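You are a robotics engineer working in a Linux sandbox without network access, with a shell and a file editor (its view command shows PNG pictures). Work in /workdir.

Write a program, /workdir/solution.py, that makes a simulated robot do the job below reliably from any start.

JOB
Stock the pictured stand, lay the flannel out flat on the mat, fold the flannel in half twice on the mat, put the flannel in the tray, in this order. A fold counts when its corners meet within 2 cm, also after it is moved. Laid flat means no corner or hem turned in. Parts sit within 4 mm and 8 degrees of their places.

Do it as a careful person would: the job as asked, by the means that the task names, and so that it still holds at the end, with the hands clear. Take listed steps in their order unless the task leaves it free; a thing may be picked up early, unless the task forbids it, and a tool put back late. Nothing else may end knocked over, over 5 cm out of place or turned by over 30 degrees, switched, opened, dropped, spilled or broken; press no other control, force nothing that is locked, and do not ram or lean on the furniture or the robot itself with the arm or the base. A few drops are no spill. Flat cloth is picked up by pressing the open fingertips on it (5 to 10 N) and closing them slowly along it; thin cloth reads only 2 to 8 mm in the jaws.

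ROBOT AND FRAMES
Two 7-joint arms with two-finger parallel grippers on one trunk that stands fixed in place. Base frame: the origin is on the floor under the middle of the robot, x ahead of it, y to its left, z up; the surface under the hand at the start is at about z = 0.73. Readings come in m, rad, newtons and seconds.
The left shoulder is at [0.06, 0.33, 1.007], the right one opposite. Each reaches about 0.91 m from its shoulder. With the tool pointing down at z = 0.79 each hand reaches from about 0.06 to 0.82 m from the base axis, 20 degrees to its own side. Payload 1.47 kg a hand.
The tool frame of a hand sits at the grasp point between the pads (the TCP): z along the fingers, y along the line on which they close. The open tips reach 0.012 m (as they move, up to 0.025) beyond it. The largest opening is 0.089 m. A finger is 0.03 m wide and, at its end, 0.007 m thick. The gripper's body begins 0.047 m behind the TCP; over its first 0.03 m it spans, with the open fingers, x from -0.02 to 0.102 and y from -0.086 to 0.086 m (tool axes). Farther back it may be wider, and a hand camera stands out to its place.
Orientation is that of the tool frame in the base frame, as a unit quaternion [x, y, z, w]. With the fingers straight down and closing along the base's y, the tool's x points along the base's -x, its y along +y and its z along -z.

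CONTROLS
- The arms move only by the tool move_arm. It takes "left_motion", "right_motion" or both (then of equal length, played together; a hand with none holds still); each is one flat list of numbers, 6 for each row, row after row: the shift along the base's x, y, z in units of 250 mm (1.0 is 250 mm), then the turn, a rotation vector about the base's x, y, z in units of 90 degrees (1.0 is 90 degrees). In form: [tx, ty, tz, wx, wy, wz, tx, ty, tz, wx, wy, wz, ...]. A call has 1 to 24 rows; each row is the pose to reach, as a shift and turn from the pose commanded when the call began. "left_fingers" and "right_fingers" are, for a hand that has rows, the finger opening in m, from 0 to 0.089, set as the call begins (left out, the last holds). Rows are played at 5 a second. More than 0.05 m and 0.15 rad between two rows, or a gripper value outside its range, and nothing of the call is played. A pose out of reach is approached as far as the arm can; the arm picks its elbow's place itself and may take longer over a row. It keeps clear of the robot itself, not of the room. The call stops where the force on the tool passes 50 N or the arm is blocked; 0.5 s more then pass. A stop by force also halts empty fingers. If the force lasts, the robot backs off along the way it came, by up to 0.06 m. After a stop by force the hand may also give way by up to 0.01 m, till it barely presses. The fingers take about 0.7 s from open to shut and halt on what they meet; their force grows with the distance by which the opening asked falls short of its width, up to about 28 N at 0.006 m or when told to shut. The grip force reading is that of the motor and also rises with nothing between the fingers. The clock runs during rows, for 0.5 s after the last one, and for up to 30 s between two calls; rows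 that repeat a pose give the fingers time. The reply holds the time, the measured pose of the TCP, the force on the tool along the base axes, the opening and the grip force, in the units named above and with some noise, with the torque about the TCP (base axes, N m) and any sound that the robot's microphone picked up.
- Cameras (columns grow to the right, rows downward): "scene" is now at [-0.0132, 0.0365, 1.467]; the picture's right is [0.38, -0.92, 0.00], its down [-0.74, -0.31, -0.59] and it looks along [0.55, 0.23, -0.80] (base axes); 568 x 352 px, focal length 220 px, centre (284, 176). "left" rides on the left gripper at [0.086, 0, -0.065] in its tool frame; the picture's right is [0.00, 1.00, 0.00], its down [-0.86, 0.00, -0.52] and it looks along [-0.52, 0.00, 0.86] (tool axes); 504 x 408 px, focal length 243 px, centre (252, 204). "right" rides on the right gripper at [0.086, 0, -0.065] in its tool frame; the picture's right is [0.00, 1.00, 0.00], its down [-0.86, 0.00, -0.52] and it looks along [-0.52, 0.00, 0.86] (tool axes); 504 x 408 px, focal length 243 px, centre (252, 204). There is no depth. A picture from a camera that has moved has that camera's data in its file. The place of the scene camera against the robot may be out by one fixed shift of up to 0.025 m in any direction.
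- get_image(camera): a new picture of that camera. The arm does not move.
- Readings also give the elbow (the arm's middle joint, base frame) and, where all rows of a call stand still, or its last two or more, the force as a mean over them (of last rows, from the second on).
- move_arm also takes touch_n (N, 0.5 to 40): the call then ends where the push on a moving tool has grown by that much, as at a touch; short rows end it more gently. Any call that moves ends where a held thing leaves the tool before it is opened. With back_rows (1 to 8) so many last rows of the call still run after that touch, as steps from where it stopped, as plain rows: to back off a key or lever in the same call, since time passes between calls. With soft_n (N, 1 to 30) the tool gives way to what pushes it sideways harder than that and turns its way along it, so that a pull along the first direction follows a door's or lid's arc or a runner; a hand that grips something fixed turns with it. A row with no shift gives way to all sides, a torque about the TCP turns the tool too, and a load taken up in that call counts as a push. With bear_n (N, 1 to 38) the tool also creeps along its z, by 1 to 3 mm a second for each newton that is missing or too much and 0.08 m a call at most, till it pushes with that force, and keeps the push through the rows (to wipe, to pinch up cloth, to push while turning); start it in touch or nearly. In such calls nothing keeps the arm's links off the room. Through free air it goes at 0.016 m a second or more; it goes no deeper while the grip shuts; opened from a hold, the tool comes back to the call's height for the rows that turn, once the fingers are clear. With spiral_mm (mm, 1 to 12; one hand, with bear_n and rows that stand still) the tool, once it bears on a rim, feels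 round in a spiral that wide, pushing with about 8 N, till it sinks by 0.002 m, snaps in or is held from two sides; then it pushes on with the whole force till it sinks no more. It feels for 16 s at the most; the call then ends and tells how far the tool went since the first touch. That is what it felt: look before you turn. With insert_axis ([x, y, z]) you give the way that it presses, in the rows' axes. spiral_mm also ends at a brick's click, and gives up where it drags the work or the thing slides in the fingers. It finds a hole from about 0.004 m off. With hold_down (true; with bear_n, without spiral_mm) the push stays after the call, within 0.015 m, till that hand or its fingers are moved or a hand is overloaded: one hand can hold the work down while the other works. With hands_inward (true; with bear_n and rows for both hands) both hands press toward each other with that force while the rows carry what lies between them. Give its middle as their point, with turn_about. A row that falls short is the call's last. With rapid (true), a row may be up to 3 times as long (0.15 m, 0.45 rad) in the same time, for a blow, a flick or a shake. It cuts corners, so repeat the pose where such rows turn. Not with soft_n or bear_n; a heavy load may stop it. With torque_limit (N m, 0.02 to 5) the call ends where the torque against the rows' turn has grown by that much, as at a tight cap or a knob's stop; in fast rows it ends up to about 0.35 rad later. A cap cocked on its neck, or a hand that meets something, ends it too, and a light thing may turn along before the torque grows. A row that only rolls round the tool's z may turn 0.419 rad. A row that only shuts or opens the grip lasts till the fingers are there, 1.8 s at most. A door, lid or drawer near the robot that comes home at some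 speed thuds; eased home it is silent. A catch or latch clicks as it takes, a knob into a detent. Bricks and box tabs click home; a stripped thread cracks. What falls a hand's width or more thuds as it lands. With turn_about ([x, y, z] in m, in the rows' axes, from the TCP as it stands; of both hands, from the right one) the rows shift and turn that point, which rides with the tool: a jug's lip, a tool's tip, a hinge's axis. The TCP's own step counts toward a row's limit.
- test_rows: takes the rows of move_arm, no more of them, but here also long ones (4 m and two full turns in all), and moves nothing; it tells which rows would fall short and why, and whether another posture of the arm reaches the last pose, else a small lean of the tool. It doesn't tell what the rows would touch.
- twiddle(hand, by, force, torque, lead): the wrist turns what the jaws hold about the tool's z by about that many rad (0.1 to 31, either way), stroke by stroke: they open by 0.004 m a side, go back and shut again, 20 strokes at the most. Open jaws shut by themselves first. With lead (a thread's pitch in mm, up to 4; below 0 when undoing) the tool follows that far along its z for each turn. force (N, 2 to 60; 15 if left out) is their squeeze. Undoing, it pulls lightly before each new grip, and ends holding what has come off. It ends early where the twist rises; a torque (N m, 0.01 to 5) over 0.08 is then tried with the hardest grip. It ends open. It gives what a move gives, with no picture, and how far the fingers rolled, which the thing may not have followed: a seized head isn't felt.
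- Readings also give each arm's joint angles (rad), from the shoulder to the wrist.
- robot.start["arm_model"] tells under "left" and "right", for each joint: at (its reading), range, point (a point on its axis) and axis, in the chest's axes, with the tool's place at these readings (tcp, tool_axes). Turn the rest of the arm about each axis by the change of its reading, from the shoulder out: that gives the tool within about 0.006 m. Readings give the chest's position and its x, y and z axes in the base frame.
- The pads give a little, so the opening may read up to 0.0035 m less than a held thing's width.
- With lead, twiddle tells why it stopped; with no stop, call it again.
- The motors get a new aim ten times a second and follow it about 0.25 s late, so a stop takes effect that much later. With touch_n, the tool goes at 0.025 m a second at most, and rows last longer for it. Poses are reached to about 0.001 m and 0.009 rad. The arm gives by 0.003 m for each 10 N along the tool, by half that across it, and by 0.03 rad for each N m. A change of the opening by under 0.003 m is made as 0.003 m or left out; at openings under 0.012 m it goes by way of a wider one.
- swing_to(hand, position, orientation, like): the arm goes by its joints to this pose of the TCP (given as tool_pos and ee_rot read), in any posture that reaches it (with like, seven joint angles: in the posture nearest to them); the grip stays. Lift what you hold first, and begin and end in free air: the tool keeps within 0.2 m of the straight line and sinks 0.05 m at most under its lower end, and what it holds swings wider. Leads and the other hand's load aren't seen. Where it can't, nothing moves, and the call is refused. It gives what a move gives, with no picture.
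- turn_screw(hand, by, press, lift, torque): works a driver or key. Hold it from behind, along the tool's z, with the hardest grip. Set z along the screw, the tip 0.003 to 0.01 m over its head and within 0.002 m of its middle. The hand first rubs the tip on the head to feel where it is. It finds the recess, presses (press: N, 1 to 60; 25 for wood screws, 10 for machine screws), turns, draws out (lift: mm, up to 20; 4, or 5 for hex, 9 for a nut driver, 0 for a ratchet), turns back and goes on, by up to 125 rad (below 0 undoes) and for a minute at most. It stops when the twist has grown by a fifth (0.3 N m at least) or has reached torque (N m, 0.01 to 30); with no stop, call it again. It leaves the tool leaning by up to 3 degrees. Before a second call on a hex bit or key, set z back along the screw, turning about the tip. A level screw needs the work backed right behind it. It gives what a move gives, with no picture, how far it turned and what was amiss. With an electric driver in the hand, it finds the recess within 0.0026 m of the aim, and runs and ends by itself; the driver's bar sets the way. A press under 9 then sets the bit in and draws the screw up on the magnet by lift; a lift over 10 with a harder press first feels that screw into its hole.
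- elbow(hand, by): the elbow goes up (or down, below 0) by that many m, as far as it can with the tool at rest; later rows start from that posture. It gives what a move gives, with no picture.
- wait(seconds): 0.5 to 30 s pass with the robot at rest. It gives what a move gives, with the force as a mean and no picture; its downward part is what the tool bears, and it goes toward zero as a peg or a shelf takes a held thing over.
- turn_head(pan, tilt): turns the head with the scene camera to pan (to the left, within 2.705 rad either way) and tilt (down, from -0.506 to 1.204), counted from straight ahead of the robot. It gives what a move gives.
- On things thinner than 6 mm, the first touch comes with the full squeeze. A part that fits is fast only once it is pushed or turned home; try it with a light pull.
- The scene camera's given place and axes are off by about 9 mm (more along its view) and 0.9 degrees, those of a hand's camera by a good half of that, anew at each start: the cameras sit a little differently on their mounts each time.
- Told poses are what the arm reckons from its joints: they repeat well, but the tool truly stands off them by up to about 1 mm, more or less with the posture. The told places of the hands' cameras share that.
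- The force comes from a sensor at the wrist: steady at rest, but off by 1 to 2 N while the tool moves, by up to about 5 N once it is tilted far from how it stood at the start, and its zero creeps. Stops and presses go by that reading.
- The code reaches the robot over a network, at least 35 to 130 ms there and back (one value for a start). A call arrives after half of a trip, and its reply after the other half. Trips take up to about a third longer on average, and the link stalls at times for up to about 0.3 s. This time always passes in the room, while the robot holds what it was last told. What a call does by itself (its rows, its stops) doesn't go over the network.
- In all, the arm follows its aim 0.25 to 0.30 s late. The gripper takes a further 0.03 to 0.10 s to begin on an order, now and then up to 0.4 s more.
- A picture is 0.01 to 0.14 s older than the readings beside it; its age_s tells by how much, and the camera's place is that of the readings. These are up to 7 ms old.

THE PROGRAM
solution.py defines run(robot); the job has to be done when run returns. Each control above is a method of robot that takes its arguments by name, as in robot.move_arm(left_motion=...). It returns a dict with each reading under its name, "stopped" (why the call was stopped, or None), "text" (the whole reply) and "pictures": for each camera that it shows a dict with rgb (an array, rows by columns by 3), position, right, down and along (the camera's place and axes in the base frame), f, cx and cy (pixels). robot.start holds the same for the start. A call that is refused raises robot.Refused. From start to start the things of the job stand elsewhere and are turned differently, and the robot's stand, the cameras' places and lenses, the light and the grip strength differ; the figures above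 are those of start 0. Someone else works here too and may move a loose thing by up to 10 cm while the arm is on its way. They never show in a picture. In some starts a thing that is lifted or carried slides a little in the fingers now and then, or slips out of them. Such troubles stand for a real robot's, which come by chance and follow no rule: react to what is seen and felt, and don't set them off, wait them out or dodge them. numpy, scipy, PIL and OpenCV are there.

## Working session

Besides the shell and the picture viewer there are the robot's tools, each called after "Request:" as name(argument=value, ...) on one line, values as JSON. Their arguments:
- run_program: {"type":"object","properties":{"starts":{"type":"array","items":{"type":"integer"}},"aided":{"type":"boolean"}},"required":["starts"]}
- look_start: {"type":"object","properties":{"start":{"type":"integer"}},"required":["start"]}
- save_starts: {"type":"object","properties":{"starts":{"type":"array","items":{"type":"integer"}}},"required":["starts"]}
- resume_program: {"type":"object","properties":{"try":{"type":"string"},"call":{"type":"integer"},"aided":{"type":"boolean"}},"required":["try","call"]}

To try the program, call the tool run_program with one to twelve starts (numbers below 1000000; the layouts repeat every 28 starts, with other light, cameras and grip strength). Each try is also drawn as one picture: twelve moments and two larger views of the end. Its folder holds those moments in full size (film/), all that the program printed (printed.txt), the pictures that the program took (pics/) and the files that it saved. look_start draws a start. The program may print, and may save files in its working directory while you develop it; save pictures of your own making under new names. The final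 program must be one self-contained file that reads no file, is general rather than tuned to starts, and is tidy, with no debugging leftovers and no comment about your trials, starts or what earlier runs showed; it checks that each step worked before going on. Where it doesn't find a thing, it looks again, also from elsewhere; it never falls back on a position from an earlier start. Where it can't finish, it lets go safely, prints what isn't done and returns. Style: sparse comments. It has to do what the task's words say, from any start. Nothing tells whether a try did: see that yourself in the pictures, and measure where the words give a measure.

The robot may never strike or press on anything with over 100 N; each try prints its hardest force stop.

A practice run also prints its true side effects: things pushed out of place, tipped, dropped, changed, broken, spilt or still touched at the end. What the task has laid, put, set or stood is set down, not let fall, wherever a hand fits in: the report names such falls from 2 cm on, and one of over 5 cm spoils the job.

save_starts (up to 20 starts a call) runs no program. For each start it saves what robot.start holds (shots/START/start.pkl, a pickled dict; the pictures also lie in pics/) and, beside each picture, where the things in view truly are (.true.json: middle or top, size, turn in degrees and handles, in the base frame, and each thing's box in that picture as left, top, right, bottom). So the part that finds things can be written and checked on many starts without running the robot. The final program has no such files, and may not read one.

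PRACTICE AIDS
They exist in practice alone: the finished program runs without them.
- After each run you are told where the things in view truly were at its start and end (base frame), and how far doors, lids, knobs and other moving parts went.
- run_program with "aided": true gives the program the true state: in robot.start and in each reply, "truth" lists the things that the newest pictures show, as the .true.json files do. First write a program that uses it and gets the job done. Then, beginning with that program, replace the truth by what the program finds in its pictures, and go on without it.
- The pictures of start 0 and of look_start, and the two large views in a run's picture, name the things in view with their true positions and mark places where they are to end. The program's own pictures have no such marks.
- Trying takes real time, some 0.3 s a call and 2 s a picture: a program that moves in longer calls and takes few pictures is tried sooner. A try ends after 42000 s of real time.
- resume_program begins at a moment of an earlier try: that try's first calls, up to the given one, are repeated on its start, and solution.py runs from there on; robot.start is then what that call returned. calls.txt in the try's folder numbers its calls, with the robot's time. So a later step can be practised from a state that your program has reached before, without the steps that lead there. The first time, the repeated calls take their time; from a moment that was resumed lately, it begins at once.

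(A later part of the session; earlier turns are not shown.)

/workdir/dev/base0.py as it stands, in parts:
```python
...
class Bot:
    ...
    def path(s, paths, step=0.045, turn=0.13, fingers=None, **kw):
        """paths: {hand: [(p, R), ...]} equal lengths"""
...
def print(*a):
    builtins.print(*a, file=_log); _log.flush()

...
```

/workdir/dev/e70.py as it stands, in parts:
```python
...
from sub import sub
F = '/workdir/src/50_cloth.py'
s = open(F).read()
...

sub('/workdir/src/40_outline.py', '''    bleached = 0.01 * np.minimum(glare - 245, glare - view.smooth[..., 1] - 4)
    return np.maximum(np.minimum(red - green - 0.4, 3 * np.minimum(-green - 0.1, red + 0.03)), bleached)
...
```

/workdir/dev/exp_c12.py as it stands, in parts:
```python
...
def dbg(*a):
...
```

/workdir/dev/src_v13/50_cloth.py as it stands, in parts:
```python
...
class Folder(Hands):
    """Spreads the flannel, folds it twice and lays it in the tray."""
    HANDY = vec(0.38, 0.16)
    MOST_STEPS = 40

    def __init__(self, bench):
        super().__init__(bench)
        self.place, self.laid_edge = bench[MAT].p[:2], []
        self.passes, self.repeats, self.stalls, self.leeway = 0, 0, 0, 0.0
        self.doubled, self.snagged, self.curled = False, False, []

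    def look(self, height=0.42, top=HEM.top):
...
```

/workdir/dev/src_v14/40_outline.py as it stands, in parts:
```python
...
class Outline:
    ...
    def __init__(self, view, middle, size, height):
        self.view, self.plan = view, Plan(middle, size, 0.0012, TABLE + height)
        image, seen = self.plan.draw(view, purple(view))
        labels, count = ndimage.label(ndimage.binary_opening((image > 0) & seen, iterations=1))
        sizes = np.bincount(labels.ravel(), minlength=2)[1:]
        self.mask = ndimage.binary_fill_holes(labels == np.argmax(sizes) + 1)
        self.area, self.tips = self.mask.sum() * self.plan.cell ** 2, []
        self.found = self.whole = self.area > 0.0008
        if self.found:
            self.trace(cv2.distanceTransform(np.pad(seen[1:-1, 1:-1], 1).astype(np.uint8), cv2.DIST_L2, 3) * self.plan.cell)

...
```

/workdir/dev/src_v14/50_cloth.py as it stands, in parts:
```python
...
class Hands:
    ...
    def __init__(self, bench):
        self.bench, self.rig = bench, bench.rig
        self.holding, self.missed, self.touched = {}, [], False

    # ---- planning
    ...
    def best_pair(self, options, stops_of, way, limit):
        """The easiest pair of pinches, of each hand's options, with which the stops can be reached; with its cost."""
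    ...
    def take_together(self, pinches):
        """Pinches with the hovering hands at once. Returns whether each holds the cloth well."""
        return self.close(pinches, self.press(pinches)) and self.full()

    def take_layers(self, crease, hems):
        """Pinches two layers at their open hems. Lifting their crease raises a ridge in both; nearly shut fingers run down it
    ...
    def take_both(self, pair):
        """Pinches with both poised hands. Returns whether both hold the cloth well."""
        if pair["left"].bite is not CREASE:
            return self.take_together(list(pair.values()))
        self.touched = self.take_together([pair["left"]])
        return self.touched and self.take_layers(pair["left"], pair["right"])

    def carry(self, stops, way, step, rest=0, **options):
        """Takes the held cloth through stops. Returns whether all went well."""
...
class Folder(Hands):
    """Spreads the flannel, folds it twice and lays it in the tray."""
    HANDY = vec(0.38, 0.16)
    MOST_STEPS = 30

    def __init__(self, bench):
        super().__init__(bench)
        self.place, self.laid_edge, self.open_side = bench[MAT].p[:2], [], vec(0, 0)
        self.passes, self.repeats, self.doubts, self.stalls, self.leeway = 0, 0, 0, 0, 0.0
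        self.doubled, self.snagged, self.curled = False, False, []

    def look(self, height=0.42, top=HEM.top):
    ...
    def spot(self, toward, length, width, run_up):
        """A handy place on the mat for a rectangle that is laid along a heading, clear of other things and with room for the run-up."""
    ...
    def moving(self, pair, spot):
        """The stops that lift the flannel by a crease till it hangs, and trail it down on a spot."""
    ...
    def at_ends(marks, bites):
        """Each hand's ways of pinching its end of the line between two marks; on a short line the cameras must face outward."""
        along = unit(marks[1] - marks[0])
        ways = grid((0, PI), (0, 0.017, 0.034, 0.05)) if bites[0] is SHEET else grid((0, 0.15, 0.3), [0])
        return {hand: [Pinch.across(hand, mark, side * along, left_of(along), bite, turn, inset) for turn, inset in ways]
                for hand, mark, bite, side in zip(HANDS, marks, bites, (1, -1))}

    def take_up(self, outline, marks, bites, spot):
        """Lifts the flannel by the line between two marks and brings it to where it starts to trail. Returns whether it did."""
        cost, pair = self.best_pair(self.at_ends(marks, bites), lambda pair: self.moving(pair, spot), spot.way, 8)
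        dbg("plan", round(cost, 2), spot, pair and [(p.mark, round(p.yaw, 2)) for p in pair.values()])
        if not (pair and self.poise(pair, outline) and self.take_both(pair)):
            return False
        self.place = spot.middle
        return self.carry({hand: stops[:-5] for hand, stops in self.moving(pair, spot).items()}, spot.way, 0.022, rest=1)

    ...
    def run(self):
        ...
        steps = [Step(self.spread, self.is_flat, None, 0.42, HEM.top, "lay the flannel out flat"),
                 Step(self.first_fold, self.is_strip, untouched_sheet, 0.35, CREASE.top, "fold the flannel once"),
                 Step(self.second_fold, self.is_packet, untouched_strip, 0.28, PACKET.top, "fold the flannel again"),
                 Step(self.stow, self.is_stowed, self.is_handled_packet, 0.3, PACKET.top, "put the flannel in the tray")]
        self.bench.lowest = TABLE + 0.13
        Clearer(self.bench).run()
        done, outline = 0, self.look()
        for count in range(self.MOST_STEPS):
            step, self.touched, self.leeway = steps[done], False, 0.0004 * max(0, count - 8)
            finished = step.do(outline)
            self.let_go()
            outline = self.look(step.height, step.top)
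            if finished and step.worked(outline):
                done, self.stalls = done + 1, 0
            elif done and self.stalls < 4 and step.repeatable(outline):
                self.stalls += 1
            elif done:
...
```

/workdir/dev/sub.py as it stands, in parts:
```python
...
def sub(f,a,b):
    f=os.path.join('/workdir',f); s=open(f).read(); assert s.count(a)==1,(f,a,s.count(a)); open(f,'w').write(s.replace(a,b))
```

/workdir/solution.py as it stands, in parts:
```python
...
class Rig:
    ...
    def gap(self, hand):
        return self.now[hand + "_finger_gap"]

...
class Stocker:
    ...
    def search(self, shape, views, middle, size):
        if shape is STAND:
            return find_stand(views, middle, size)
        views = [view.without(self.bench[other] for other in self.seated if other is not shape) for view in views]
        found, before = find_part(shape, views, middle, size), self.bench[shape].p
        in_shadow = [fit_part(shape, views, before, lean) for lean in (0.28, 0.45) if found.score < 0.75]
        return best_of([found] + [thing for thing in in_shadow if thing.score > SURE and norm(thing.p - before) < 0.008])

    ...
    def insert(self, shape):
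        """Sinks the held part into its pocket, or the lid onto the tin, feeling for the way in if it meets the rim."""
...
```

```bash
cd /workdir && cp -r src dev/src_v15 && python3 - <<'E'
import sys; sys.path.insert(0,'dev')
from sub import sub
f='src/50_cloth.py'
sub(f,'''        self.holding, self.missed, self.touched = {}, [], False
''','''        self.holding, self.missed, self.touched, self.leeway = {}, [], False, 0.0
''')
sub(f,'''        self.touched = self.take_together([pair["left"]])
        return self.touched and self.take_layers(pair["left"], pair["right"])
''','''        self.touched = self.take_together([pair["left"]])
        slim = self.rig.gap("left") < 0.00405 + self.leeway / 3  # the layers of a thicker ridge would not meet
        return self.touched and slim and self.take_layers(pair["left"], pair["right"])
''')
sub(f,'''        self.passes, self.repeats, self.doubts, self.stalls, self.leeway = 0, 0, 0, 0, 0.0
''','''        self.passes, self.repeats, self.doubts, self.stalls = 0, 0, 0, 0
''')
sub(f,'MOST_STEPS = 30','MOST_STEPS = 40')
sub(f,'0.0004 * max(0, count - 8)','0.0003 * max(0, count - 16)')
E
dev/build.sh && python3 - <<'E'
import ast,re,collections
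src=open('/workdir/solution.py').read(); t=ast.parse(src)
names=collections.Counter()
for n in ast.walk(t):
    if isinstance(n,ast.Name) and isinstance(n.ctx,ast.Load): names[n.id]+=1
    if isinstance(n,ast.Attribute) and isinstance(n.ctx,ast.Load): names[n.attr]+=1
for n in ast.walk(t):
    if isinstance(n,(ast.FunctionDef,ast.ClassDef)) and not names[n.name] and not n.name.startswith('__'): print('unused def',n.name,n.lineno)
    if isinstance(n,ast.Attribute) and isinstance(n.ctx,ast.Store) and not names[n.attr]: print('unused attr',n.attr,n.lineno)
for n in t.body:
    if isinstance(n,ast.Assign):
        for x in ast.walk(n):
            if isinstance(x,ast.Name) and isinstance(x.ctx,ast.Store) and not names[x.id]: print('unused global',x.id)
    if isinstance(n,(ast.Import,ast.ImportFrom)):
        for a in n.names:
            if not names[(a.asname or a.name)]: print('unused import',a.name)
import builtins
glob={x.id for n in t.body if isinstance(n,ast.Assign) for x in ast.walk(n) if isinstance(x,ast.Name) and isinstance(x.ctx,ast.Store)}|{n.name for n in t.body if isinstance(n,(ast.FunctionDef,ast.ClassDef))}|{(a.asname or a.name) for n in t.body if isinstance(n,(ast.Import,ast.ImportFrom)) for a in n.names}|set(dir(builtins))
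def top_funcs():
    for n in t.body:
        if isinstance(n,ast.FunctionDef): yield n
        if isinstance(n,ast.ClassDef):
            for m in n.body:
                if isinstance(m,ast.FunctionDef): yield m
for f in top_funcs():
    st={x.id for x in ast.walk(f) if isinstance(x,ast.Name) and isinstance(x.ctx,ast.Store)}
    args={a.arg for x in ast.walk(f) if isinstance(x,ast.arguments) for a in x.args+x.kwonlyargs+[y for y in (x.vararg,x.kwarg) if y]}
    defs={x.name for x in ast.walk(f) if isinstance(x,(ast.FunctionDef,ast.ExceptHandler)) and x.name}
    ld={x.id for x in ast.walk(f) if isinstance(x,ast.Name) and isinstance(x.ctx,ast.Load)}
    for u in sorted((st|args)-ld-{'_','self'}): print('unused local',f.name,u,f.lineno)
    for u in sorted(ld-st-args-defs-glob): print('UNDEFINED',f.name,u,f.lineno)
print(len(src.split('\n')), [l for l in src.split('\n') if re.search(r'dbg|truth|print\(',l)])
E
```

```text
unused local __init__ count 1362
unused local take_up cost 2126
2233 ['def footprint(thing):', '            hull = footprint(place)', '        if bench[MAT].inset(footprint(leaflet)).max() < 0.003:', '        print(f"Neither the stand nor the flannel is done: {trouble}.")', '            print(f"{undone}: {trouble}.")']
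```

```bash
cd /workdir && cat src/28_bench.py src/45_room.py
```

```text
# ---------------------------------------------------------------- the work bench

class Bench:
    """What is known to stand on the table, and moves that keep clear of it."""

    def __init__(self, rig):
        self.rig, self.things, self.bumps = rig, {}, 0
        self.wall, self.lowest = np.inf, TABLE

    def __getitem__(self, shape):
        return self.things[shape]

    def note(self, thing):
        self.things[thing.shape] = thing
        return thing

    def room(self, points, skip=(), floor=TABLE + 0.001):
        """How far points keep from all things but those skipped, beyond the berth that each needs."""
        rooms = [thing.distance(points).min() - shape.berth for shape, thing in self.things.items() if shape not in skip and shape is not MAT]
        sill = 0.055 * (points[:, 2] > TABLE + 0.3)
        return min(rooms + [points[:, 2].min() - floor, self.wall - (points[:, 1] + sill).max()])

    def hand_room(self, pose, gap=OPEN, shut_to=None, **options):
        return self.room(pose.point(hand_points(round(gap, 3), round(gap if shut_to is None else shut_to, 3))), **options)

    def support(self, place):
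        return BOARD_TOP if self[BOARD].inset(place)[0] > 0 else TRAY_FLOOR if self[TRAY].inset(place)[0] > 0 else TABLE

    def route(self, hand, goal, load=None):
        """The lowest clear way up, over and down to a goal; load is a held thing in the tool's frame."""
        start, gap, skip = self.rig.aim[hand], self.rig.gap(hand), [load.shape] if load else []
        points = np.vstack([hand_points(round(gap, 2), 0)] + ([load.hull()] if load else []))
        middle, other = start.toward(goal, 0.5), self.rig.aim[other_hand(hand)]
        inner = Pose(vec(0.38, np.clip(middle.p[1], -0.1, 0.55), 0), middle.yaw)
        aside = [Pose(pose.p + 0.14 * unit((pose.p - other.p) * [1, 1, 0]), pose.yaw) for pose in (start, goal)]
        berth = min(0.04, apart(start, other), apart(goal, other)) - 0.008
        for via in ([], [inner], aside):
            for z in np.arange(max(TABLE + 0.04, self.lowest), TABLE + 0.3, 0.01):
                way = [pose.at_height(max(z, pose.p[2])) for pose in [start] + via + [goal]]
                steps = [a.toward(b, share) for a, b in zip(way, way[1:]) for share in np.linspace(0, 1, 9)]
                if all(self.room(pose.point(points), skip) > (0.006 if load else 0.015) for pose in steps):
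                    if all(apart(pose, other) > berth for pose in steps):
                        return way + [goal]
                    break
        return [start.at_height(max(start.p[2], TABLE + 0.2)), goal.at_height(max(goal.p[2], TABLE + 0.2)), goal]

    def travel(self, hand, goal, load=None, fingers=None):
        """Takes a hand to a goal; where the arm's posture is in the way, it swings into a new one up in the air."""
        rig, route = self.rig, self.route(hand, goal, load)
        if not rig.can_play({hand: route}):
            inner = Pose(vec(0.4, np.clip(goal.p[1], -0.1, 0.55), TABLE + 0.2), goal.yaw)
            if not (self.rise(hand) and rig.swing(hand, inner) and rig.can_play({hand: self.route(hand, goal, load)})):
                return False
            route = self.route(hand, goal, load)
        arrived = rig.go(hand, *route, step=0.03 if load else 0.045, fingers=fingers, rest=2)
        if not arrived and rig.bumped():
            self.back_off(hand)
        return arrived

    def rise(self, hand):
        """Lifts a hand into free air, straight up or else toward the middle of its reach. Returns whether it got there."""
        rig = self.rig
        for attempt in range(4):
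            here = rig.aim[hand]
            out = heading(azimuth(hand, here.p)) * np.sign(0.45 - norm((here.p - SHOULDER[hand])[:2]))
            goals = [Pose(vec(here.p[:2] + shift * out, max(here.p[2], TABLE + 0.18)), here.yaw, upright * here.lean)
                     for shift, upright in grid((0, 0.05, 0.1), (1, 0))]
            rig.go(hand, next((goal for goal in goals if rig.can_play({hand: [goal]})), goals[3]), rest=1)
            dbg("rise", hand, rig.pose(hand).p - here.p, rig.now[hand + "_joint angles"])
            if rig.pose(hand).p[2] > TABLE + 0.15:
                return True
            rig.move_elbow(hand, 0.1 if attempt < 2 else -0.1)
        return False

    def back_off(self, hand):
        """Frees an arm that has met something: toward the open middle of the table and upright."""
        self.bumps += 1
        here = self.rig.pose(hand)
        away = vec(0.05 * unit(vec(0.42, 0.25) - here.p[:2]), 0.01)
        self.rig.go(hand, Pose(here.p + away, here.yaw, here.lean / 2), step=0.01, rest=2)
        if self.bumps > 4:
            raise Trouble("an arm keeps meeting something")

    def park(self, hand):
        pose = Pose((0.36, 0.52, TABLE + 0.22), -1.8) if hand == "left" else Pose((0.33, -0.17, TABLE + 0.22), -1.6)
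        if norm(self.rig.aim[hand].p - pose.p) > 0.02:
            self.travel(hand, pose)

    def unwind(self, hand):
        """Brings an arm whose shoulder has wound up back into its plain posture."""
        if abs(self.rig.now[hand + "_joint angles"][2]) > 1.1:
            pose = Pose((0.43, 0.38 if hand == "left" else -0.17, TABLE + 0.24), -1.7)
            dbg("unwind", hand, self.rig.now[hand + "_joint angles"])
            if self.travel(hand, pose):
                self.rig.swing(hand, pose)
            dbg("unwound", hand, self.rig.now[hand + "_joint angles"])

    def view_of(self, hand, target, height, yaw, slant):
        """A picture of a spot, from the wanted side or the nearest one that is free and in reach."""
        for turn, more in sorted(grid(np.arange(-3, 3.1, 0.3), (0, 0.2, 0.4)), key=lambda pair: abs(pair[0]) + 2 * pair[1]):
            pose = viewpoint(target, height, yaw + turn, slant + more)
            if within_reach(hand, pose) and self.hand_room(pose) > 0.015 and self.travel(hand, pose, fingers=OPEN):
                break
        return self.rig.look(hand)

    def find(self, search, views, hand, place, sure=0.35):
        """Notes what a search of the pictures finds; while that is doubtful, the hand looks again from other sides."""
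        for attempt in range(4):
            thing = search(views)
            if thing.score > sure:
                return self.note(thing)
            views = views + [self.view_of(hand, place + 0.07 * heading(2 * attempt + k), 0.4, -0.5 - attempt - k, 0.2) for k in (0, 1.5)]
        raise Trouble(f"the {thing.shape.name} was not found")

    def survey(self):
        """Looks round with both hands, calibrates their cameras and finds everything."""
        rig, pictures = self.rig, {hand: [] for hand in HANDS}
        tours = {"left": [((0.56, 0.56), -0.3, 0.25), ((0.36, 0.58), -0.3, 0.1), ((0.46, 0.6), -1.6, 0.15),
                          ((0.39, 0.58), -3.0, 0.2), ((0.46, 0.6), -4.4, 0.3)],
                 "right": [((0.58, 0.14), 0.15, 0.5), ((0.42, -0.04), -0.3, 0.2), ((0.42, -0.1), -1.6, 0.1),
                           ((0.36, -0.05), -3.0, 0.2), ((0.44, 0.16), -4.4, 0.45)]}
        rig.move({hand: [rig.aim[hand].at_height(max(rig.aim[hand].p[2], TABLE + 0.28))] for hand in HANDS}, fingers=OPEN)
        for stops in zip(*tours.values()):
            rig.move({hand: [viewpoint(target, 0.37, yaw, slant)] for hand, (target, yaw, slant) in zip(tours, stops)}, rest=2)
            for hand in HANDS:
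                pictures[hand].append(rig.look(hand).picture)
        rig.move({"left": [Pose((0.4, 0.56, 1.0), -3.0)], "right": [Pose((0.3, -0.22, 1.0), -3.0)]})
        views = {}
        for hand, middle in (("left", (0.45, 0.5)), ("right", (0.45, 0.0))):
            rig.mount[hand] = calibrate(pictures[hand], middle)
            views[hand] = [View(picture, rig.mount[hand]) for picture in pictures[hand]]
        both = views["left"] + views["right"]
        self.find(find_leaflet, both, "left", vec(0.55, 0.2), 0.2)
        self.find(find_mat, both, "left", vec(0.47, 0.2))
        for shape, hand, place, yaws in ((BOARD, "left", vec(0.45, 0.55), np.arange(-0.5, 0.5, 0.03)),
                                         (TRAY, "right", vec(0.45, -0.08), np.arange(0, PI / 2, 0.04))):
            self.find(lambda seen: find_level(shape, seen, place, yaws), views[hand], hand, place)
        self.wall = find_wall(views["left"], self[BOARD])
        self.note(find_stand(views["left"], self[BOARD].p + [0.04, 0, 0], 0.66))
        for shape in PARTS:
            self.note(find_part(shape, views["left"], self[BOARD].p, 0.62, self[STAND]))



# ---------------------------------------------------------------- making room on the mat

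def footprint(thing):
    return thing.point(grid(np.linspace(-1, 1, 9), np.linspace(-1, 1, 9), [0]) * thing.shape.size / 2)


def shifted(thing, shift, turn):
    return Thing(thing.shape, thing.p + vec(shift, 0), turned(turn) * thing.rot)


def tray_heading(tray):
    """The one of the tray's two ways along which the wrists can lay the flannel in."""
    return wrap(tray.yaw, -0.25, PI / 2)


class Clearer:
    """Slides the tray and the leaflet off the mat, by less than would put them out of place."""
    MOST_SHIFT = 0.042

    def __init__(self, bench):
        self.bench, self.rig = bench, bench.rig

    def find_tray(self):
        bench, place = self.bench, self.bench[TRAY].p
        for attempt in range(4):
            views = [bench.view_of("right", place, 0.33 + 0.03 * attempt, yaw - attempt, 0.15) for yaw in (-1.6, -0.5)[:1 + (attempt > 0)]]
            tray = find_level(TRAY, views, place, np.arange(0, PI / 2, 0.04))
            dbg("tray", tray.score, against_truth(tray))
            if tray.score > 0.4 and norm(tray.p - place) < 0.04:
                return bench.note(tray)
            place = tray.p if tray.score > 0.3 else place
        return bench[TRAY]

    def check_leaflet(self, goal):
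        bench, front = self.bench, goal.point([-0.12, 0, 0])[:2]
        bench.park("right")
        leaflet = find_leaflet([bench.view_of("left", front + [0, y], 0.34, -PI / 2, 0.1) for y in (-0.08, 0.08)], goal)
        dbg("leaflet", leaflet.score, against_truth(leaflet), leaflet.p, leaflet.yaw, "goal", goal.p, goal.yaw)
        if leaflet.score > 0.2:
            bench.note(leaflet)

    def tray_goal(self, tray):
        """Where the tray is least in the way and well turned; None if it is good enough where it is."""
        def cost(place):
            hull = footprint(place)
            crowding = max(0, self.bench[MAT].inset(hull).max()) + max(0, 0.01 - self.bench[LEAFLET].distance(hull).min())
            return crowding + 0.2 * max(0, abs(tray_heading(place) + 0.25) - 0.4)

        goals = [(shifted(tray, (0, -shift), turn), 0.1 * shift + 0.01 * abs(turn))
                 for shift, turn in grid(np.linspace(0, self.MOST_SHIFT, 5), np.linspace(-0.4, 0.4, 17))]
        goal = min(goals, key=lambda option: cost(option[0]) + option[1])[0]
        return goal if cost(goal) < cost(tray) - 0.012 else None

    def slide_tray(self, tray, goal):
        """Takes the tray by its rim and slides it."""
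        rig, bench, options = self.rig, self.bench, []
        for side, flip in grid(np.arange(4) * PI / 2, (-PI / 2, PI / 2)):
            rim = vec(heading(side) * (TRAY.size[0] / 2 - 0.003), -0.001)
            yaw = wrap(tray.yaw + side + flip, azimuth("right", tray.point(rim)) - PI)
            poses = [Pose.by_point(place.point(rim), yaw + wrap(place.yaw - tray.yaw)) for place in (tray, goal)]
            if all(within_reach("right", pose) and bench.hand_room(pose, 0.04, 0, skip=[TRAY]) > 0 for pose in poses):
                options.append((heading(tray.yaw + side) @ [0.3, 1] + 0.1 * abs(yaw - rig.aim["right"].yaw), poses))
        if not options:
            return
        start, end = min(options, key=lambda option: option[0])[1]
        if not bench.travel("right", start.moved(0.04 * UP), fingers=0.035):
            return
        seen = fit(tray, [rig.look("right")], (6, 4, 3, 2), LEVEL)
        dbg("tray again", seen.score, seen.p - tray.p, "goal", goal.p - tray.p, goal.yaw - tray.yaw)
        if seen.score > 0.3 and norm(seen.p - tray.p) < 0.008 and rig.go("right", start, step=0.005, rest=1, touch_n=6):
            rig.stay("right", 2, fingers=0.014)
            rig.stay("right", 2, fingers=0)
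            dbg("tray grip", rig.gap("right"), rig.force("right"))
            if rig.gap("right") > 0.001:
                rig.go("right", end, step=0.004, rest=2, touch_n=15)
            dbg("tray slid", rig.gap("right"), rig.force("right"), rig.pose("right").p - end.p)
            rig.stay("right", 3, fingers=0.03)
        rig.go("right", rig.pose("right").moved(0.05 * UP), step=0.02, rest=1)

    def pusher(self, hand, start, end):
        """Poses before and after a push on the leaflet's front in which only the fingertips touch it."""
        bench, way = self.bench, heading(self.bench[LEAFLET].yaw)
        body = hand_points(0.0, 0.0)[hand_points(0.0, 0.0)[:, 2] < -0.03]
        for lean, turn in sorted(grid((0.2, 0.35, 0.5), np.arange(-1.6, 1.7, 0.4)), key=lambda pair: pair[0] + 0.2 * abs(pair[1])):
            yaw = wrap(angle_of(way) + turn, azimuth(hand, start) - PI)
            tips = vec(way, 0) * (0.015 * abs(np.cos(turn)) + 0.007 * abs(np.sin(turn)))
            before, touching, after = (Pose.by_point(place - tips, yaw, lean * way) for place in (start - vec(0.02 * way, 0), start, end))
            if within_reach(hand, before) and within_reach(hand, after) and bench.room(touching.point(body)) > 0:
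                return before, after
        return None

    def push_leaflet(self):
        """Pushes the leaflet back with the fingertips of both hands, low on its front; the end that juts out is pushed further."""
        rig, bench, leaflet = self.rig, self.bench, self.bench[LEAFLET]
        if bench[MAT].inset(footprint(leaflet)).max() < 0.003:
            return
        for lever in (0.18, 0.155, 0.13):
            turn = np.clip(-leaflet.yaw, -0.75 * lever, 0.75 * lever)
            goal = shifted(leaflet, 0.04 * heading(leaflet.yaw + turn / 2), turn)
            sides = (lever, -0.13) if turn < 0 else (0.13, -lever)
            pushes = {hand: self.pusher(hand, leaflet.point([-0.0855, side, -0.1025]), goal.point([-0.08, side, -0.1025]))
                      for hand, side in zip(HANDS, sides)}
            if all(pushes.values()):
                break
        dbg("pushes", [push and (push[0].p, push[0].yaw, push[0].lean) for push in pushes.values()])
        if all(pushes.values()) and all(bench.travel(hand, pushes[hand][0], fingers=0) for hand in HANDS):
            rig.move({hand: [pushes[hand][1]] for hand in HANDS}, step=0.004, rest=1, touch_n=18)
            dbg("pushed", rig.now["stopped"], rig.force("left"), rig.force("right"))
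            rig.move({hand: [rig.aim[hand].moved([-0.03, 0, 0.08])] for hand in HANDS}, step=0.02)
            self.check_leaflet(goal)

    def run(self):
        self.bench.park("left")
        for _ in range(2):
            tray = self.find_tray()
            goal = self.tray_goal(tray)
            if goal is None:
                break
            self.slide_tray(tray, goal)
            after = self.find_tray()
            if norm(after.p - tray.p) > 0.004 or abs(wrap(after.yaw - tray.yaw, 0, PI / 2)) > 0.05:
                break
        self.push_leaflet()
```

```bash
cd /workdir && python3 - <<'E'
import sys; sys.path.insert(0,'dev')
from sub import sub
sub('src/40_outline.py','''        labels, count = ndimage.label(ndimage.binary_opening((image > 0) & seen, iterations=1))
''','''        labels = ndimage.label(ndimage.binary_opening((image > 0) & seen, iterations=1))[0]
''')
sub('src/50_cloth.py','''        cost, pair = self.best_pair(self.at_ends(marks, bites), lambda pair: self.moving(pair, spot), spot.way, 8)
        dbg("plan", round(cost, 2), spot,''','''        pair = self.best_pair(self.at_ends(marks, bites), lambda pair: self.moving(pair, spot), spot.way, 8)[1]
        dbg("plan", spot,''')
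E
grep -n '"plan"\|plan' dev/exp_c12.py dev/devtools.py | head; dev/build.sh dev/exp_c12.py && (timeout 250 python3 dev/t_mock12.py 21 exp_c12.py 2>&1 | tail -8 | cut -c1-200); dev/build.sh && wc -l solution.py && grep -c dbg solution.py; cp solution.py dev/final_082.py
```

```text
near right [-0.1041 -3.6   ] 
  shut [0.0042]
pinch True ['right'] [0.0042]
near left [-0.9865  3.8562] 
  shut [0.0042]
pinch True ['left'] [0.0042]
stretched 0.15121085131474132 0.3190045297484034 0.0042 0.0042
shapes used up
2232 solution.py
0
```

Request:
run_program(starts=[581], aided=false)

```text
start 581: the program ran to its end; ended at 658 s after 431 calls; force stops 0; side effects: none; picture: runs/082_start581/film.png
truly, at the start (base frame, m): polishing stand middle [0.57, 0.525, 0.751], turned 85.0 degrees; wax tin middle [0.456, 0.558, 0.756], turned -137.0 degrees; buffing block middle [0.448, 0.654, 0.756], turned 173.0 degrees; rouge bar middle [0.328, 0.481, 0.767], turned 31.0 degrees; wax tin lid middle [0.32, 0.554, 0.745], turned 120.0 degrees; flannel middle [0.416, 0.205, 0.752], its own corners [[0.293, 0.196, 0.742], [0.35, 0.162, 0.731], [0.511, 0.163, 0.733], [0.438, 0.33, 0.732]], 20% lying open; cloth tray top [0.372, -0.045, 0.734], turned -95.0 degrees; tray middle [0.372, -0.045, 0.741], turned -95.0 degrees; polishing board middle [0.459, 0.538, 0.735], turned -86.0 degrees
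truly, at the end (base frame, m): polishing stand middle [0.57, 0.523, 0.751], turned 85.0 degrees; wax tin middle [0.564, 0.468, 0.764], turned -142.0 degrees; buffing block middle [0.571, 0.533, 0.767], turned 85.0 degrees; rouge bar middle [0.576, 0.591, 0.775], turned 85.0 degrees; wax tin lid middle [0.564, 0.468, 0.779], turned 115.0 degrees; flannel middle [0.376, -0.083, 0.738], its own corners [[0.462, -0.157, 0.737], [0.466, -0.151, 0.74], [0.451, -0.163, 0.739], [0.462, -0.153, 0.735]], 26% lying open; mat top [0.45, 0.195, 0.73], turned -90.0 degrees; cloth tray top [0.37, -0.084, 0.734], turned -92.0 degrees; tray middle [0.37, -0.084, 0.741], turned -92.0 degrees; polishing board middle [0.459, 0.538, 0.735], turned -86.0 degrees
```

View /workdir/runs/082_start581/film.png

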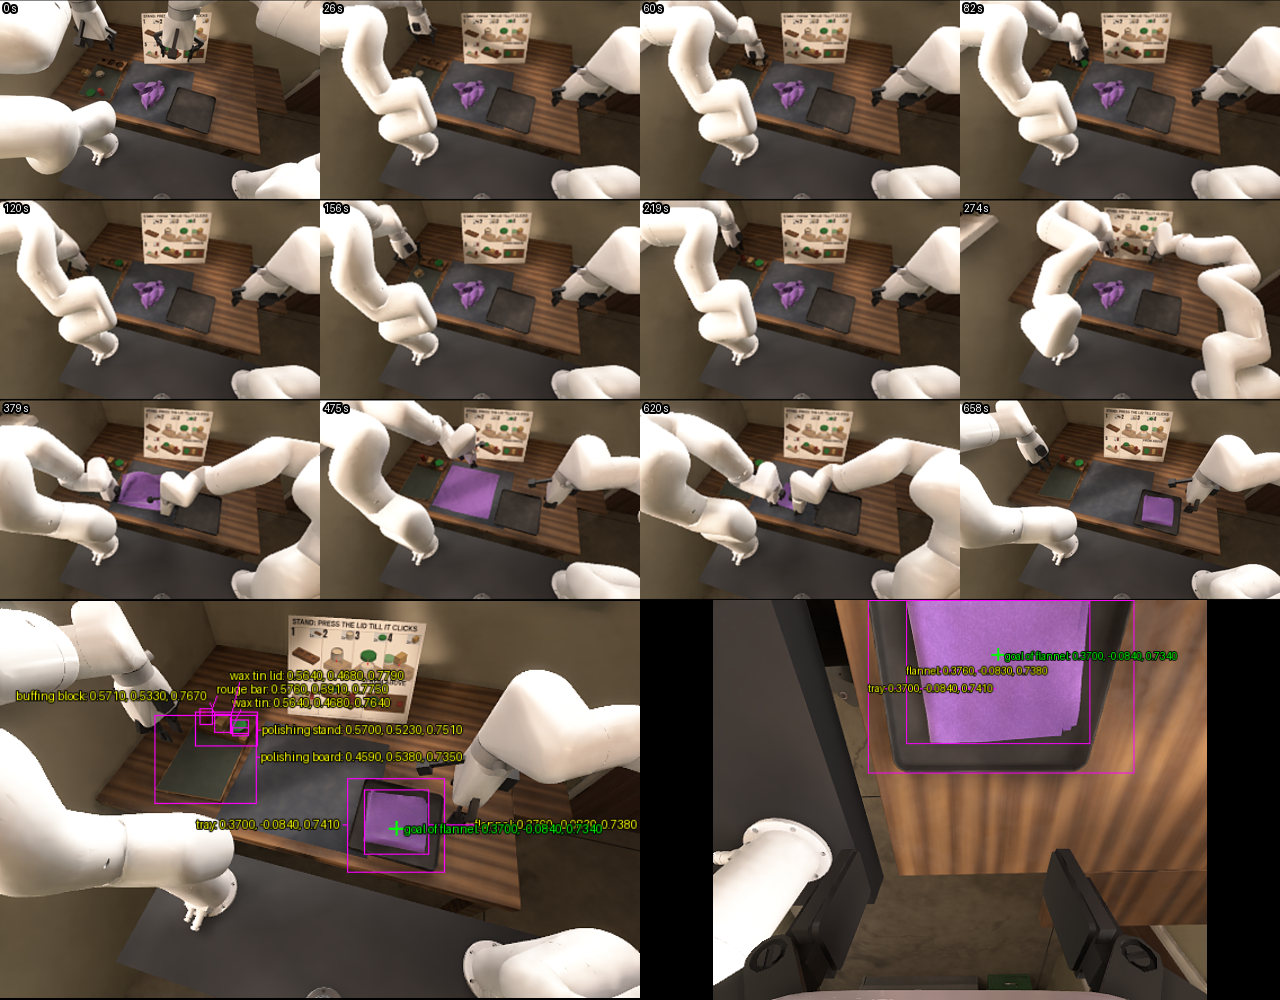

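```bash
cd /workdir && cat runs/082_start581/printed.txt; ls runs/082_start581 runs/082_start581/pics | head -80
```

```text
runs/082_start581:
calls.txt
film
film.png
pics
printed.txt
solution.py

runs/082_start581/pics:
000_left.json
000_left.png
000_right.json
000_right.png
000_scene.json
000_scene.png
003_left.json
003_left.png
004_right.json
004_right.png
007_left.json
007_left.png
008_right.json
008_right.png
010_left.json
010_left.png
011_right.json
011_right.png
014_left.json
014_left.png
015_right.json
015_right.png
017_left.json
017_left.png
018_right.json
018_right.png
024_left.json
024_left.png
027_left.json
027_left.png
031_left.json
031_left.png
034_left.json
034_left.png
038_left.json
038_left.png
048_left.json
048_left.png
055_left.json
055_left.png
060_left.json
060_left.png
064_left.json
064_left.png
067_left.json
067_left.png
071_left.json
071_left.png
081_left.json
081_left.png
088_left.json
088_left.png
093_left.json
093_left.png
104_left.json
104_left.png
109_left.json
109_left.png
112_left.json
112_left.png
122_left.json
122_left.png
128_left.json
128_left.png
129_left.json
129_left.png
139_left.json
139_left.png
142_left.json
142_left.png
145_left.json
```

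```bash
cd /workdir && cat dev/exp_c12.py | head -150; grep -h -E '^(fold2|stow)' runs/081_start*/printed.txt runs/062_start*/printed.txt | cut -c1-170
```

```text
_run = run
CAP = {'t': 1400}
class Capped(Spy):
    def __getattr__(s, name):
        if s.last['t'] > CAP['t']: raise Trouble('time cap')
        return Spy.__getattr__(s, name)
_survey = Bench.survey
def _told(bench):
    _survey(bench)
    print(errors(bench), '\nwall', bench.wall - bench[MAT].p[1], bench.rig.mount)
Bench.survey = _told
_stock = Stocker.run
def _stocked(self):
    try:
        _stock(self); print('STOCKED'); builtins.print('stocked t=%.0f' % self.rig.now['t'])
    except Exception as e:
        builtins.print('STOCK FAILED', repr(e)); raise
    finally:
        CAP['t'] = self.rig.now['t'] + 1150
Stocker.run = _stocked

def true_state():
    t = TRUTH.get('flannel'); c = np.array(t['own_corners'])
    worst = 1000 * max(norm(a - b) for a in c for b in c)
    pairs = sorted(1000 * norm(c[i] - c[j]) for i in range(4) for j in range(i))[:2]
    return t, c, worst, pairs
LINE, BASE = [], {}
def mm(v): return ','.join('%d' % round(1000 * x) for x in v)
SHORT = {'lay the flannel out flat': 'flat', 'fold the flannel once': 'fold1', 'fold the flannel again': 'fold2', "bring the flannel's corners together": 'tight', 'put the flannel in the tray': 'stow'}
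def dbg(*a):
    print(*a)
    if a[0] == 'pinch': LINE.append('g' + ','.join('%.1f' % (1000 * g) for g in a[3]))
    elif str(a[0]).startswith('choose'): LINE.append(a[0][7:10] + ('' if not a[1] else ''.join(p[-1][1:2] for p in a[1])))
    elif str(a[0]).startswith('curl'): LINE.append('c' + a[0][5:])
    elif str(a[0]).startswith('depth'): LINE.append('d' + a[0][6:])
    elif a[0] == 'spot' and a[-1]: LINE.append('TOP')
    elif str(a[0]).startswith('outline'): BASE['size'] = mm(a[1]) + ' f' + a[3][6:]
    elif str(a[0]).startswith('flat '): LINE.append('u%s/s%s/b%d,%d' % (*a[0].split()[1:], a[1][:2].max(), a[1][2:].max()))
    elif a[0] == 'STEP':
        name = SHORT[a[1]]
        if not TRUTH.get('flannel'):
            builtins.print(name, ' '.join(LINE), BASE['size'], '>%d' % a[3], a[4], flush=True); LINE.clear(); return
        t, c, worst, pairs = true_state()
        if name == 'flat': BASE['order'] = [int(np.argmax(c @ w)) for w in ([1, 1, 0], [-1, 1, 0], [-1, -1, 0], [1, -1, 0])]
        o = BASE['order']; c = c[o]
        text = ('A%.0f x%s y%s' % (worst, mm(c[:, 0] - c[1, 0]), mm(c[:, 1] - c[1, 1])) if worst < 90 else
                'P%.0f,%.0f far%s near%s' % (*pairs, mm((c[0] - c[1])[:2]), mm((c[3] - c[2])[:2])) if pairs[1] < 60 else ''.join(map(str, o)) + ' o%.2f' % t['lies_open'])
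        builtins.print(name, ' '.join(LINE), BASE['size'] * (name != 'flat'), text, 'z' + mm(c[:, 2] - TABLE), '>%d' % a[3], a[4], flush=True)
        LINE.clear()
_look = dbg_look
def dbg_look(folder, tag, hands=None):
    if not TRUTH or tag == 'hang' or tag == 'shut' and folder.rig.gap('right') > 0.02: return
    if tag == 'down' or tag == 'shut' and (true_state()[3][1] > 60 or hands == ['left']): return
    _look(folder, tag, hands if tag == 'arc' else ['right'])
    if tag == 'high' and true_state()[2] < 90:
        LINE.append('hang' + mm(folder.tips('right')[2] - true_state()[1][BASE['order'], 2]))
def run(robot):
    spy = Capped(robot)
    _run(spy)
    builtins.print('end t=%.0f' % spy.last['t'])
fold2 g3.6 g4.3 hang131,145,144,138 171,175 f.979 A16 x-9,0,-5,-15 y0,0,5,-5 z7,3,2,3 >3 t=582
stow g4.3,5.8 hang140,153,151,149 171,173 f.986 A9 x-8,0,-4,-7 y3,0,4,1 z11,9,8,7 >4 t=641
fold2 g3.7 g4.4 hang135,146,147,138 173,177 f.977 A18 x-8,0,-2,-14 y7,0,5,-8 z8,7,1,3 >3 t=1060
stow g4.1,5.1 hang140,153,154,149 172,174 f.967 A15 x-5,0,0,-6 y12,0,3,-1 z13,13,6,6 >4 t=1123
fold2 g4.1 g4.9 hang119,128,125,126 174,173 f.965 A17 x-4,0,-1,-5 y1,0,2,-6 z16,12,1,1 >3 t=769
stow g8.7,11.6 171,172 f.980 A18 x-6,0,-1,-5 y1,0,3,-6 z18,12,1,1 >3 t=815
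stow g4.1,12.5 172,170 f.977 A20 x-8,0,-2,-5 y1,0,2,-7 z19,13,1,1 >3 t=865
stow g4.3,12.5 172,169 f.983 A19 x-8,0,-2,-4 y0,0,2,-8 z18,13,1,1 >3 t=912
stow g4.3,11.9 172,170 f.974 A19 x-8,0,-1,-3 y0,0,2,-8 z19,13,2,2 >3 t=957
stow g3.5,8.4 hang107,133,131,167 179,185 f.912 A47 x-19,0,-2,24 y-6,0,-2,9 z21,14,5,10 >0 t=1019
fold2 g3.5 g4.9 hang123,145,133,132 171,182 f.962 A22 x-19,0,-10,-21 y-1,0,3,-6 z16,4,1,2 >0 t=643
fold2 g6.1 g5.1 hang147,149,154,144 175,175 f.980 A20 x1,0,-2,-12 y-12,0,-8,-12 z14,12,1,1 >3 t=618
stow g4.8,12.2 175,175 f.962 A21 x1,0,0,-10 y-12,0,-10,-14 z15,13,1,1 >3 t=660
stow g3.7,4.4 hang131,143,150,149 175,173 f.954 A27 x-8,0,4,2 y-23,0,-13,-11 z7,19,7,5 >4 t=721
fold2 g3.5 g3.8 206,265 f.731 P9,12 far-11,-4 near-5,-7 z6,5,1,1 >0 t=646
fold2 g4.0 g4.4 hang136,144,140,138 173,175 f.974 A15 x-4,0,-6,-14 y0,0,2,-5 z10,2,1,1 >3 t=698
stow g4.4,6.4 hang132,150,146,149 172,172 f.982 A14 x-11,0,-2,-5 y-5,0,-4,-7 z15,7,6,5 >4 t=756
fold2 g4.1 g4.9 hang130,135,126,127 174,174 f.975 A25 x-3,0,-14,-21 y0,0,-7,-11 z11,10,1,2 >3 t=639
stow g4.1,5.9 hang136,149,144,150 174,172 f.971 A13 x-7,0,-2,-4 y-5,0,-2,-2 z17,17,6,5 >4 t=699
fold2 g3.6 g4.3 hang118,126,128,120 171,174 f.963 A20 x-4,0,-5,-19 y-2,0,-4,-4 z5,3,1,1 >3 t=493
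stow g3.2,4.8 hang135,148,150,150 179,171 f.947 A18 x-10,0,-1,-4 y-7,0,-18,-12 z10,8,7,5 >4 t=550
fold2 g3.6 g4.1 202,253 f.770 P13,19 far-12,1 near-19,-3 z7,1,1,1 >0 t=560
fold2 g3.6 g4.8 hang125,127,132,121 170,175 f.971 A19 x0,0,1,-13 y2,0,3,-1 z14,6,4,1 >3 t=1338
stow g4.3,6.0 hang134,147,150,145 177,173 f.964 A16 x-7,0,2,-3 y-7,0,0,2 z18,11,7,5 >4 t=1397
fold2 g3.6 g4.8 hang117,134,127,126 172,178 f.968 A19 x-12,0,-5,-15 y-2,0,6,-2 z15,1,1,1 >3 t=864
stow g4.4,4.8 hang130,150,148,149 177,175 f.953 A21 x-15,0,-2,-7 y-6,0,4,0 z18,6,5,5 >4 t=924
fold2 g2.3 181,332 f.873 P9,9 far-5,7 near-3,-4 z4,3,1,9 >0 t=624
fold2 g3.6 g4.9 hang127,140,135,129 171,176 f.979 A18 x-7,0,-8,-17 y1,0,1,-6 z7,5,3,1 >3 t=897
stow g4.3,5.9 hang136,153,151,151 171,174 f.985 A13 x-12,0,-2,-7 y3,0,3,2 z10,12,10,5 >4 t=956
fold2 g3.7 g4.4 hang139,145,145,134 v11 A19 x-3,0,-2,-17 y-8,0,-3,-8 z4,4,2,1 >3 t=441
stow g3.1,4.8 hang135,149,151,149 v1 A16 x-11,0,-1,-5 y-11,0,-7,-4 z8,10,9,5 >4 t=510
fold2 g3.8 g4.6 hang134,143,145,136 v11 A15 x-6,0,-3,-14 y-4,0,-1,-4 z8,4,3,1 >3 t=392
stow g3.5,4.9 hang129,150,151,148 v1 A18 x-16,0,-1,-6 y-6,0,-7,-4 z13,8,8,6 >4 t=464
fold2 g3.6 g4.1 hang130,148,147,136 v01 A21 x-18,0,-4,-20 y-3,0,5,-6 z12,2,1,2 >3 t=643
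stow g4.1,4.8 hang131,153,154,145 v1 A23 x-18,0,-1,-14 y-8,0,3,-10 z17,7,6,6 >4 t=716
fold2 g4.0 g4.4 hang131,144,141,136 v11 A18 x-8,0,-6,-18 y-1,0,5,-4 z8,2,2,1 >3 t=784
fold2 g3.6 g4.4 hang121,125,124,119 v11 A14 x3,0,-1,-11 y-4,0,0,-3 z7,6,4,4 >3 t=474
stow g4.0,5.2 hang135,149,149,150 v1 A16 x-14,0,-4,-5 y-7,0,-6,-3 z11,12,11,7 >4 t=546
fold2 g4.0 g4.8 hang138,145,143,140 v11 A11 x-5,0,-4,-11 y0,0,6,-1 z8,3,3,1 >3 t=415
stow g4.4,6.4 hang129,148,146,148 v1 A14 x-13,0,-3,-6 y-4,0,4,2 z10,8,7,5 >4 t=484
fold2 g3.5 g3.5 hang130,156,152,131 v01 A34 x-18,0,-6,-30 y-17,0,2,-16 z9,7,2,2 >3 t=406
stow g4.4,4.0 hang125,151,150,135 v0 A25 x-16,0,-3,-18 y-19,0,1,-12 z13,11,6,5 >4 t=475
fold2 g4.6 g4.9 hang134,134,137,128 v11 A24 x5,0,-3,-17 y-5,0,-5,-11 z12,1,1,5 >3 t=847
```

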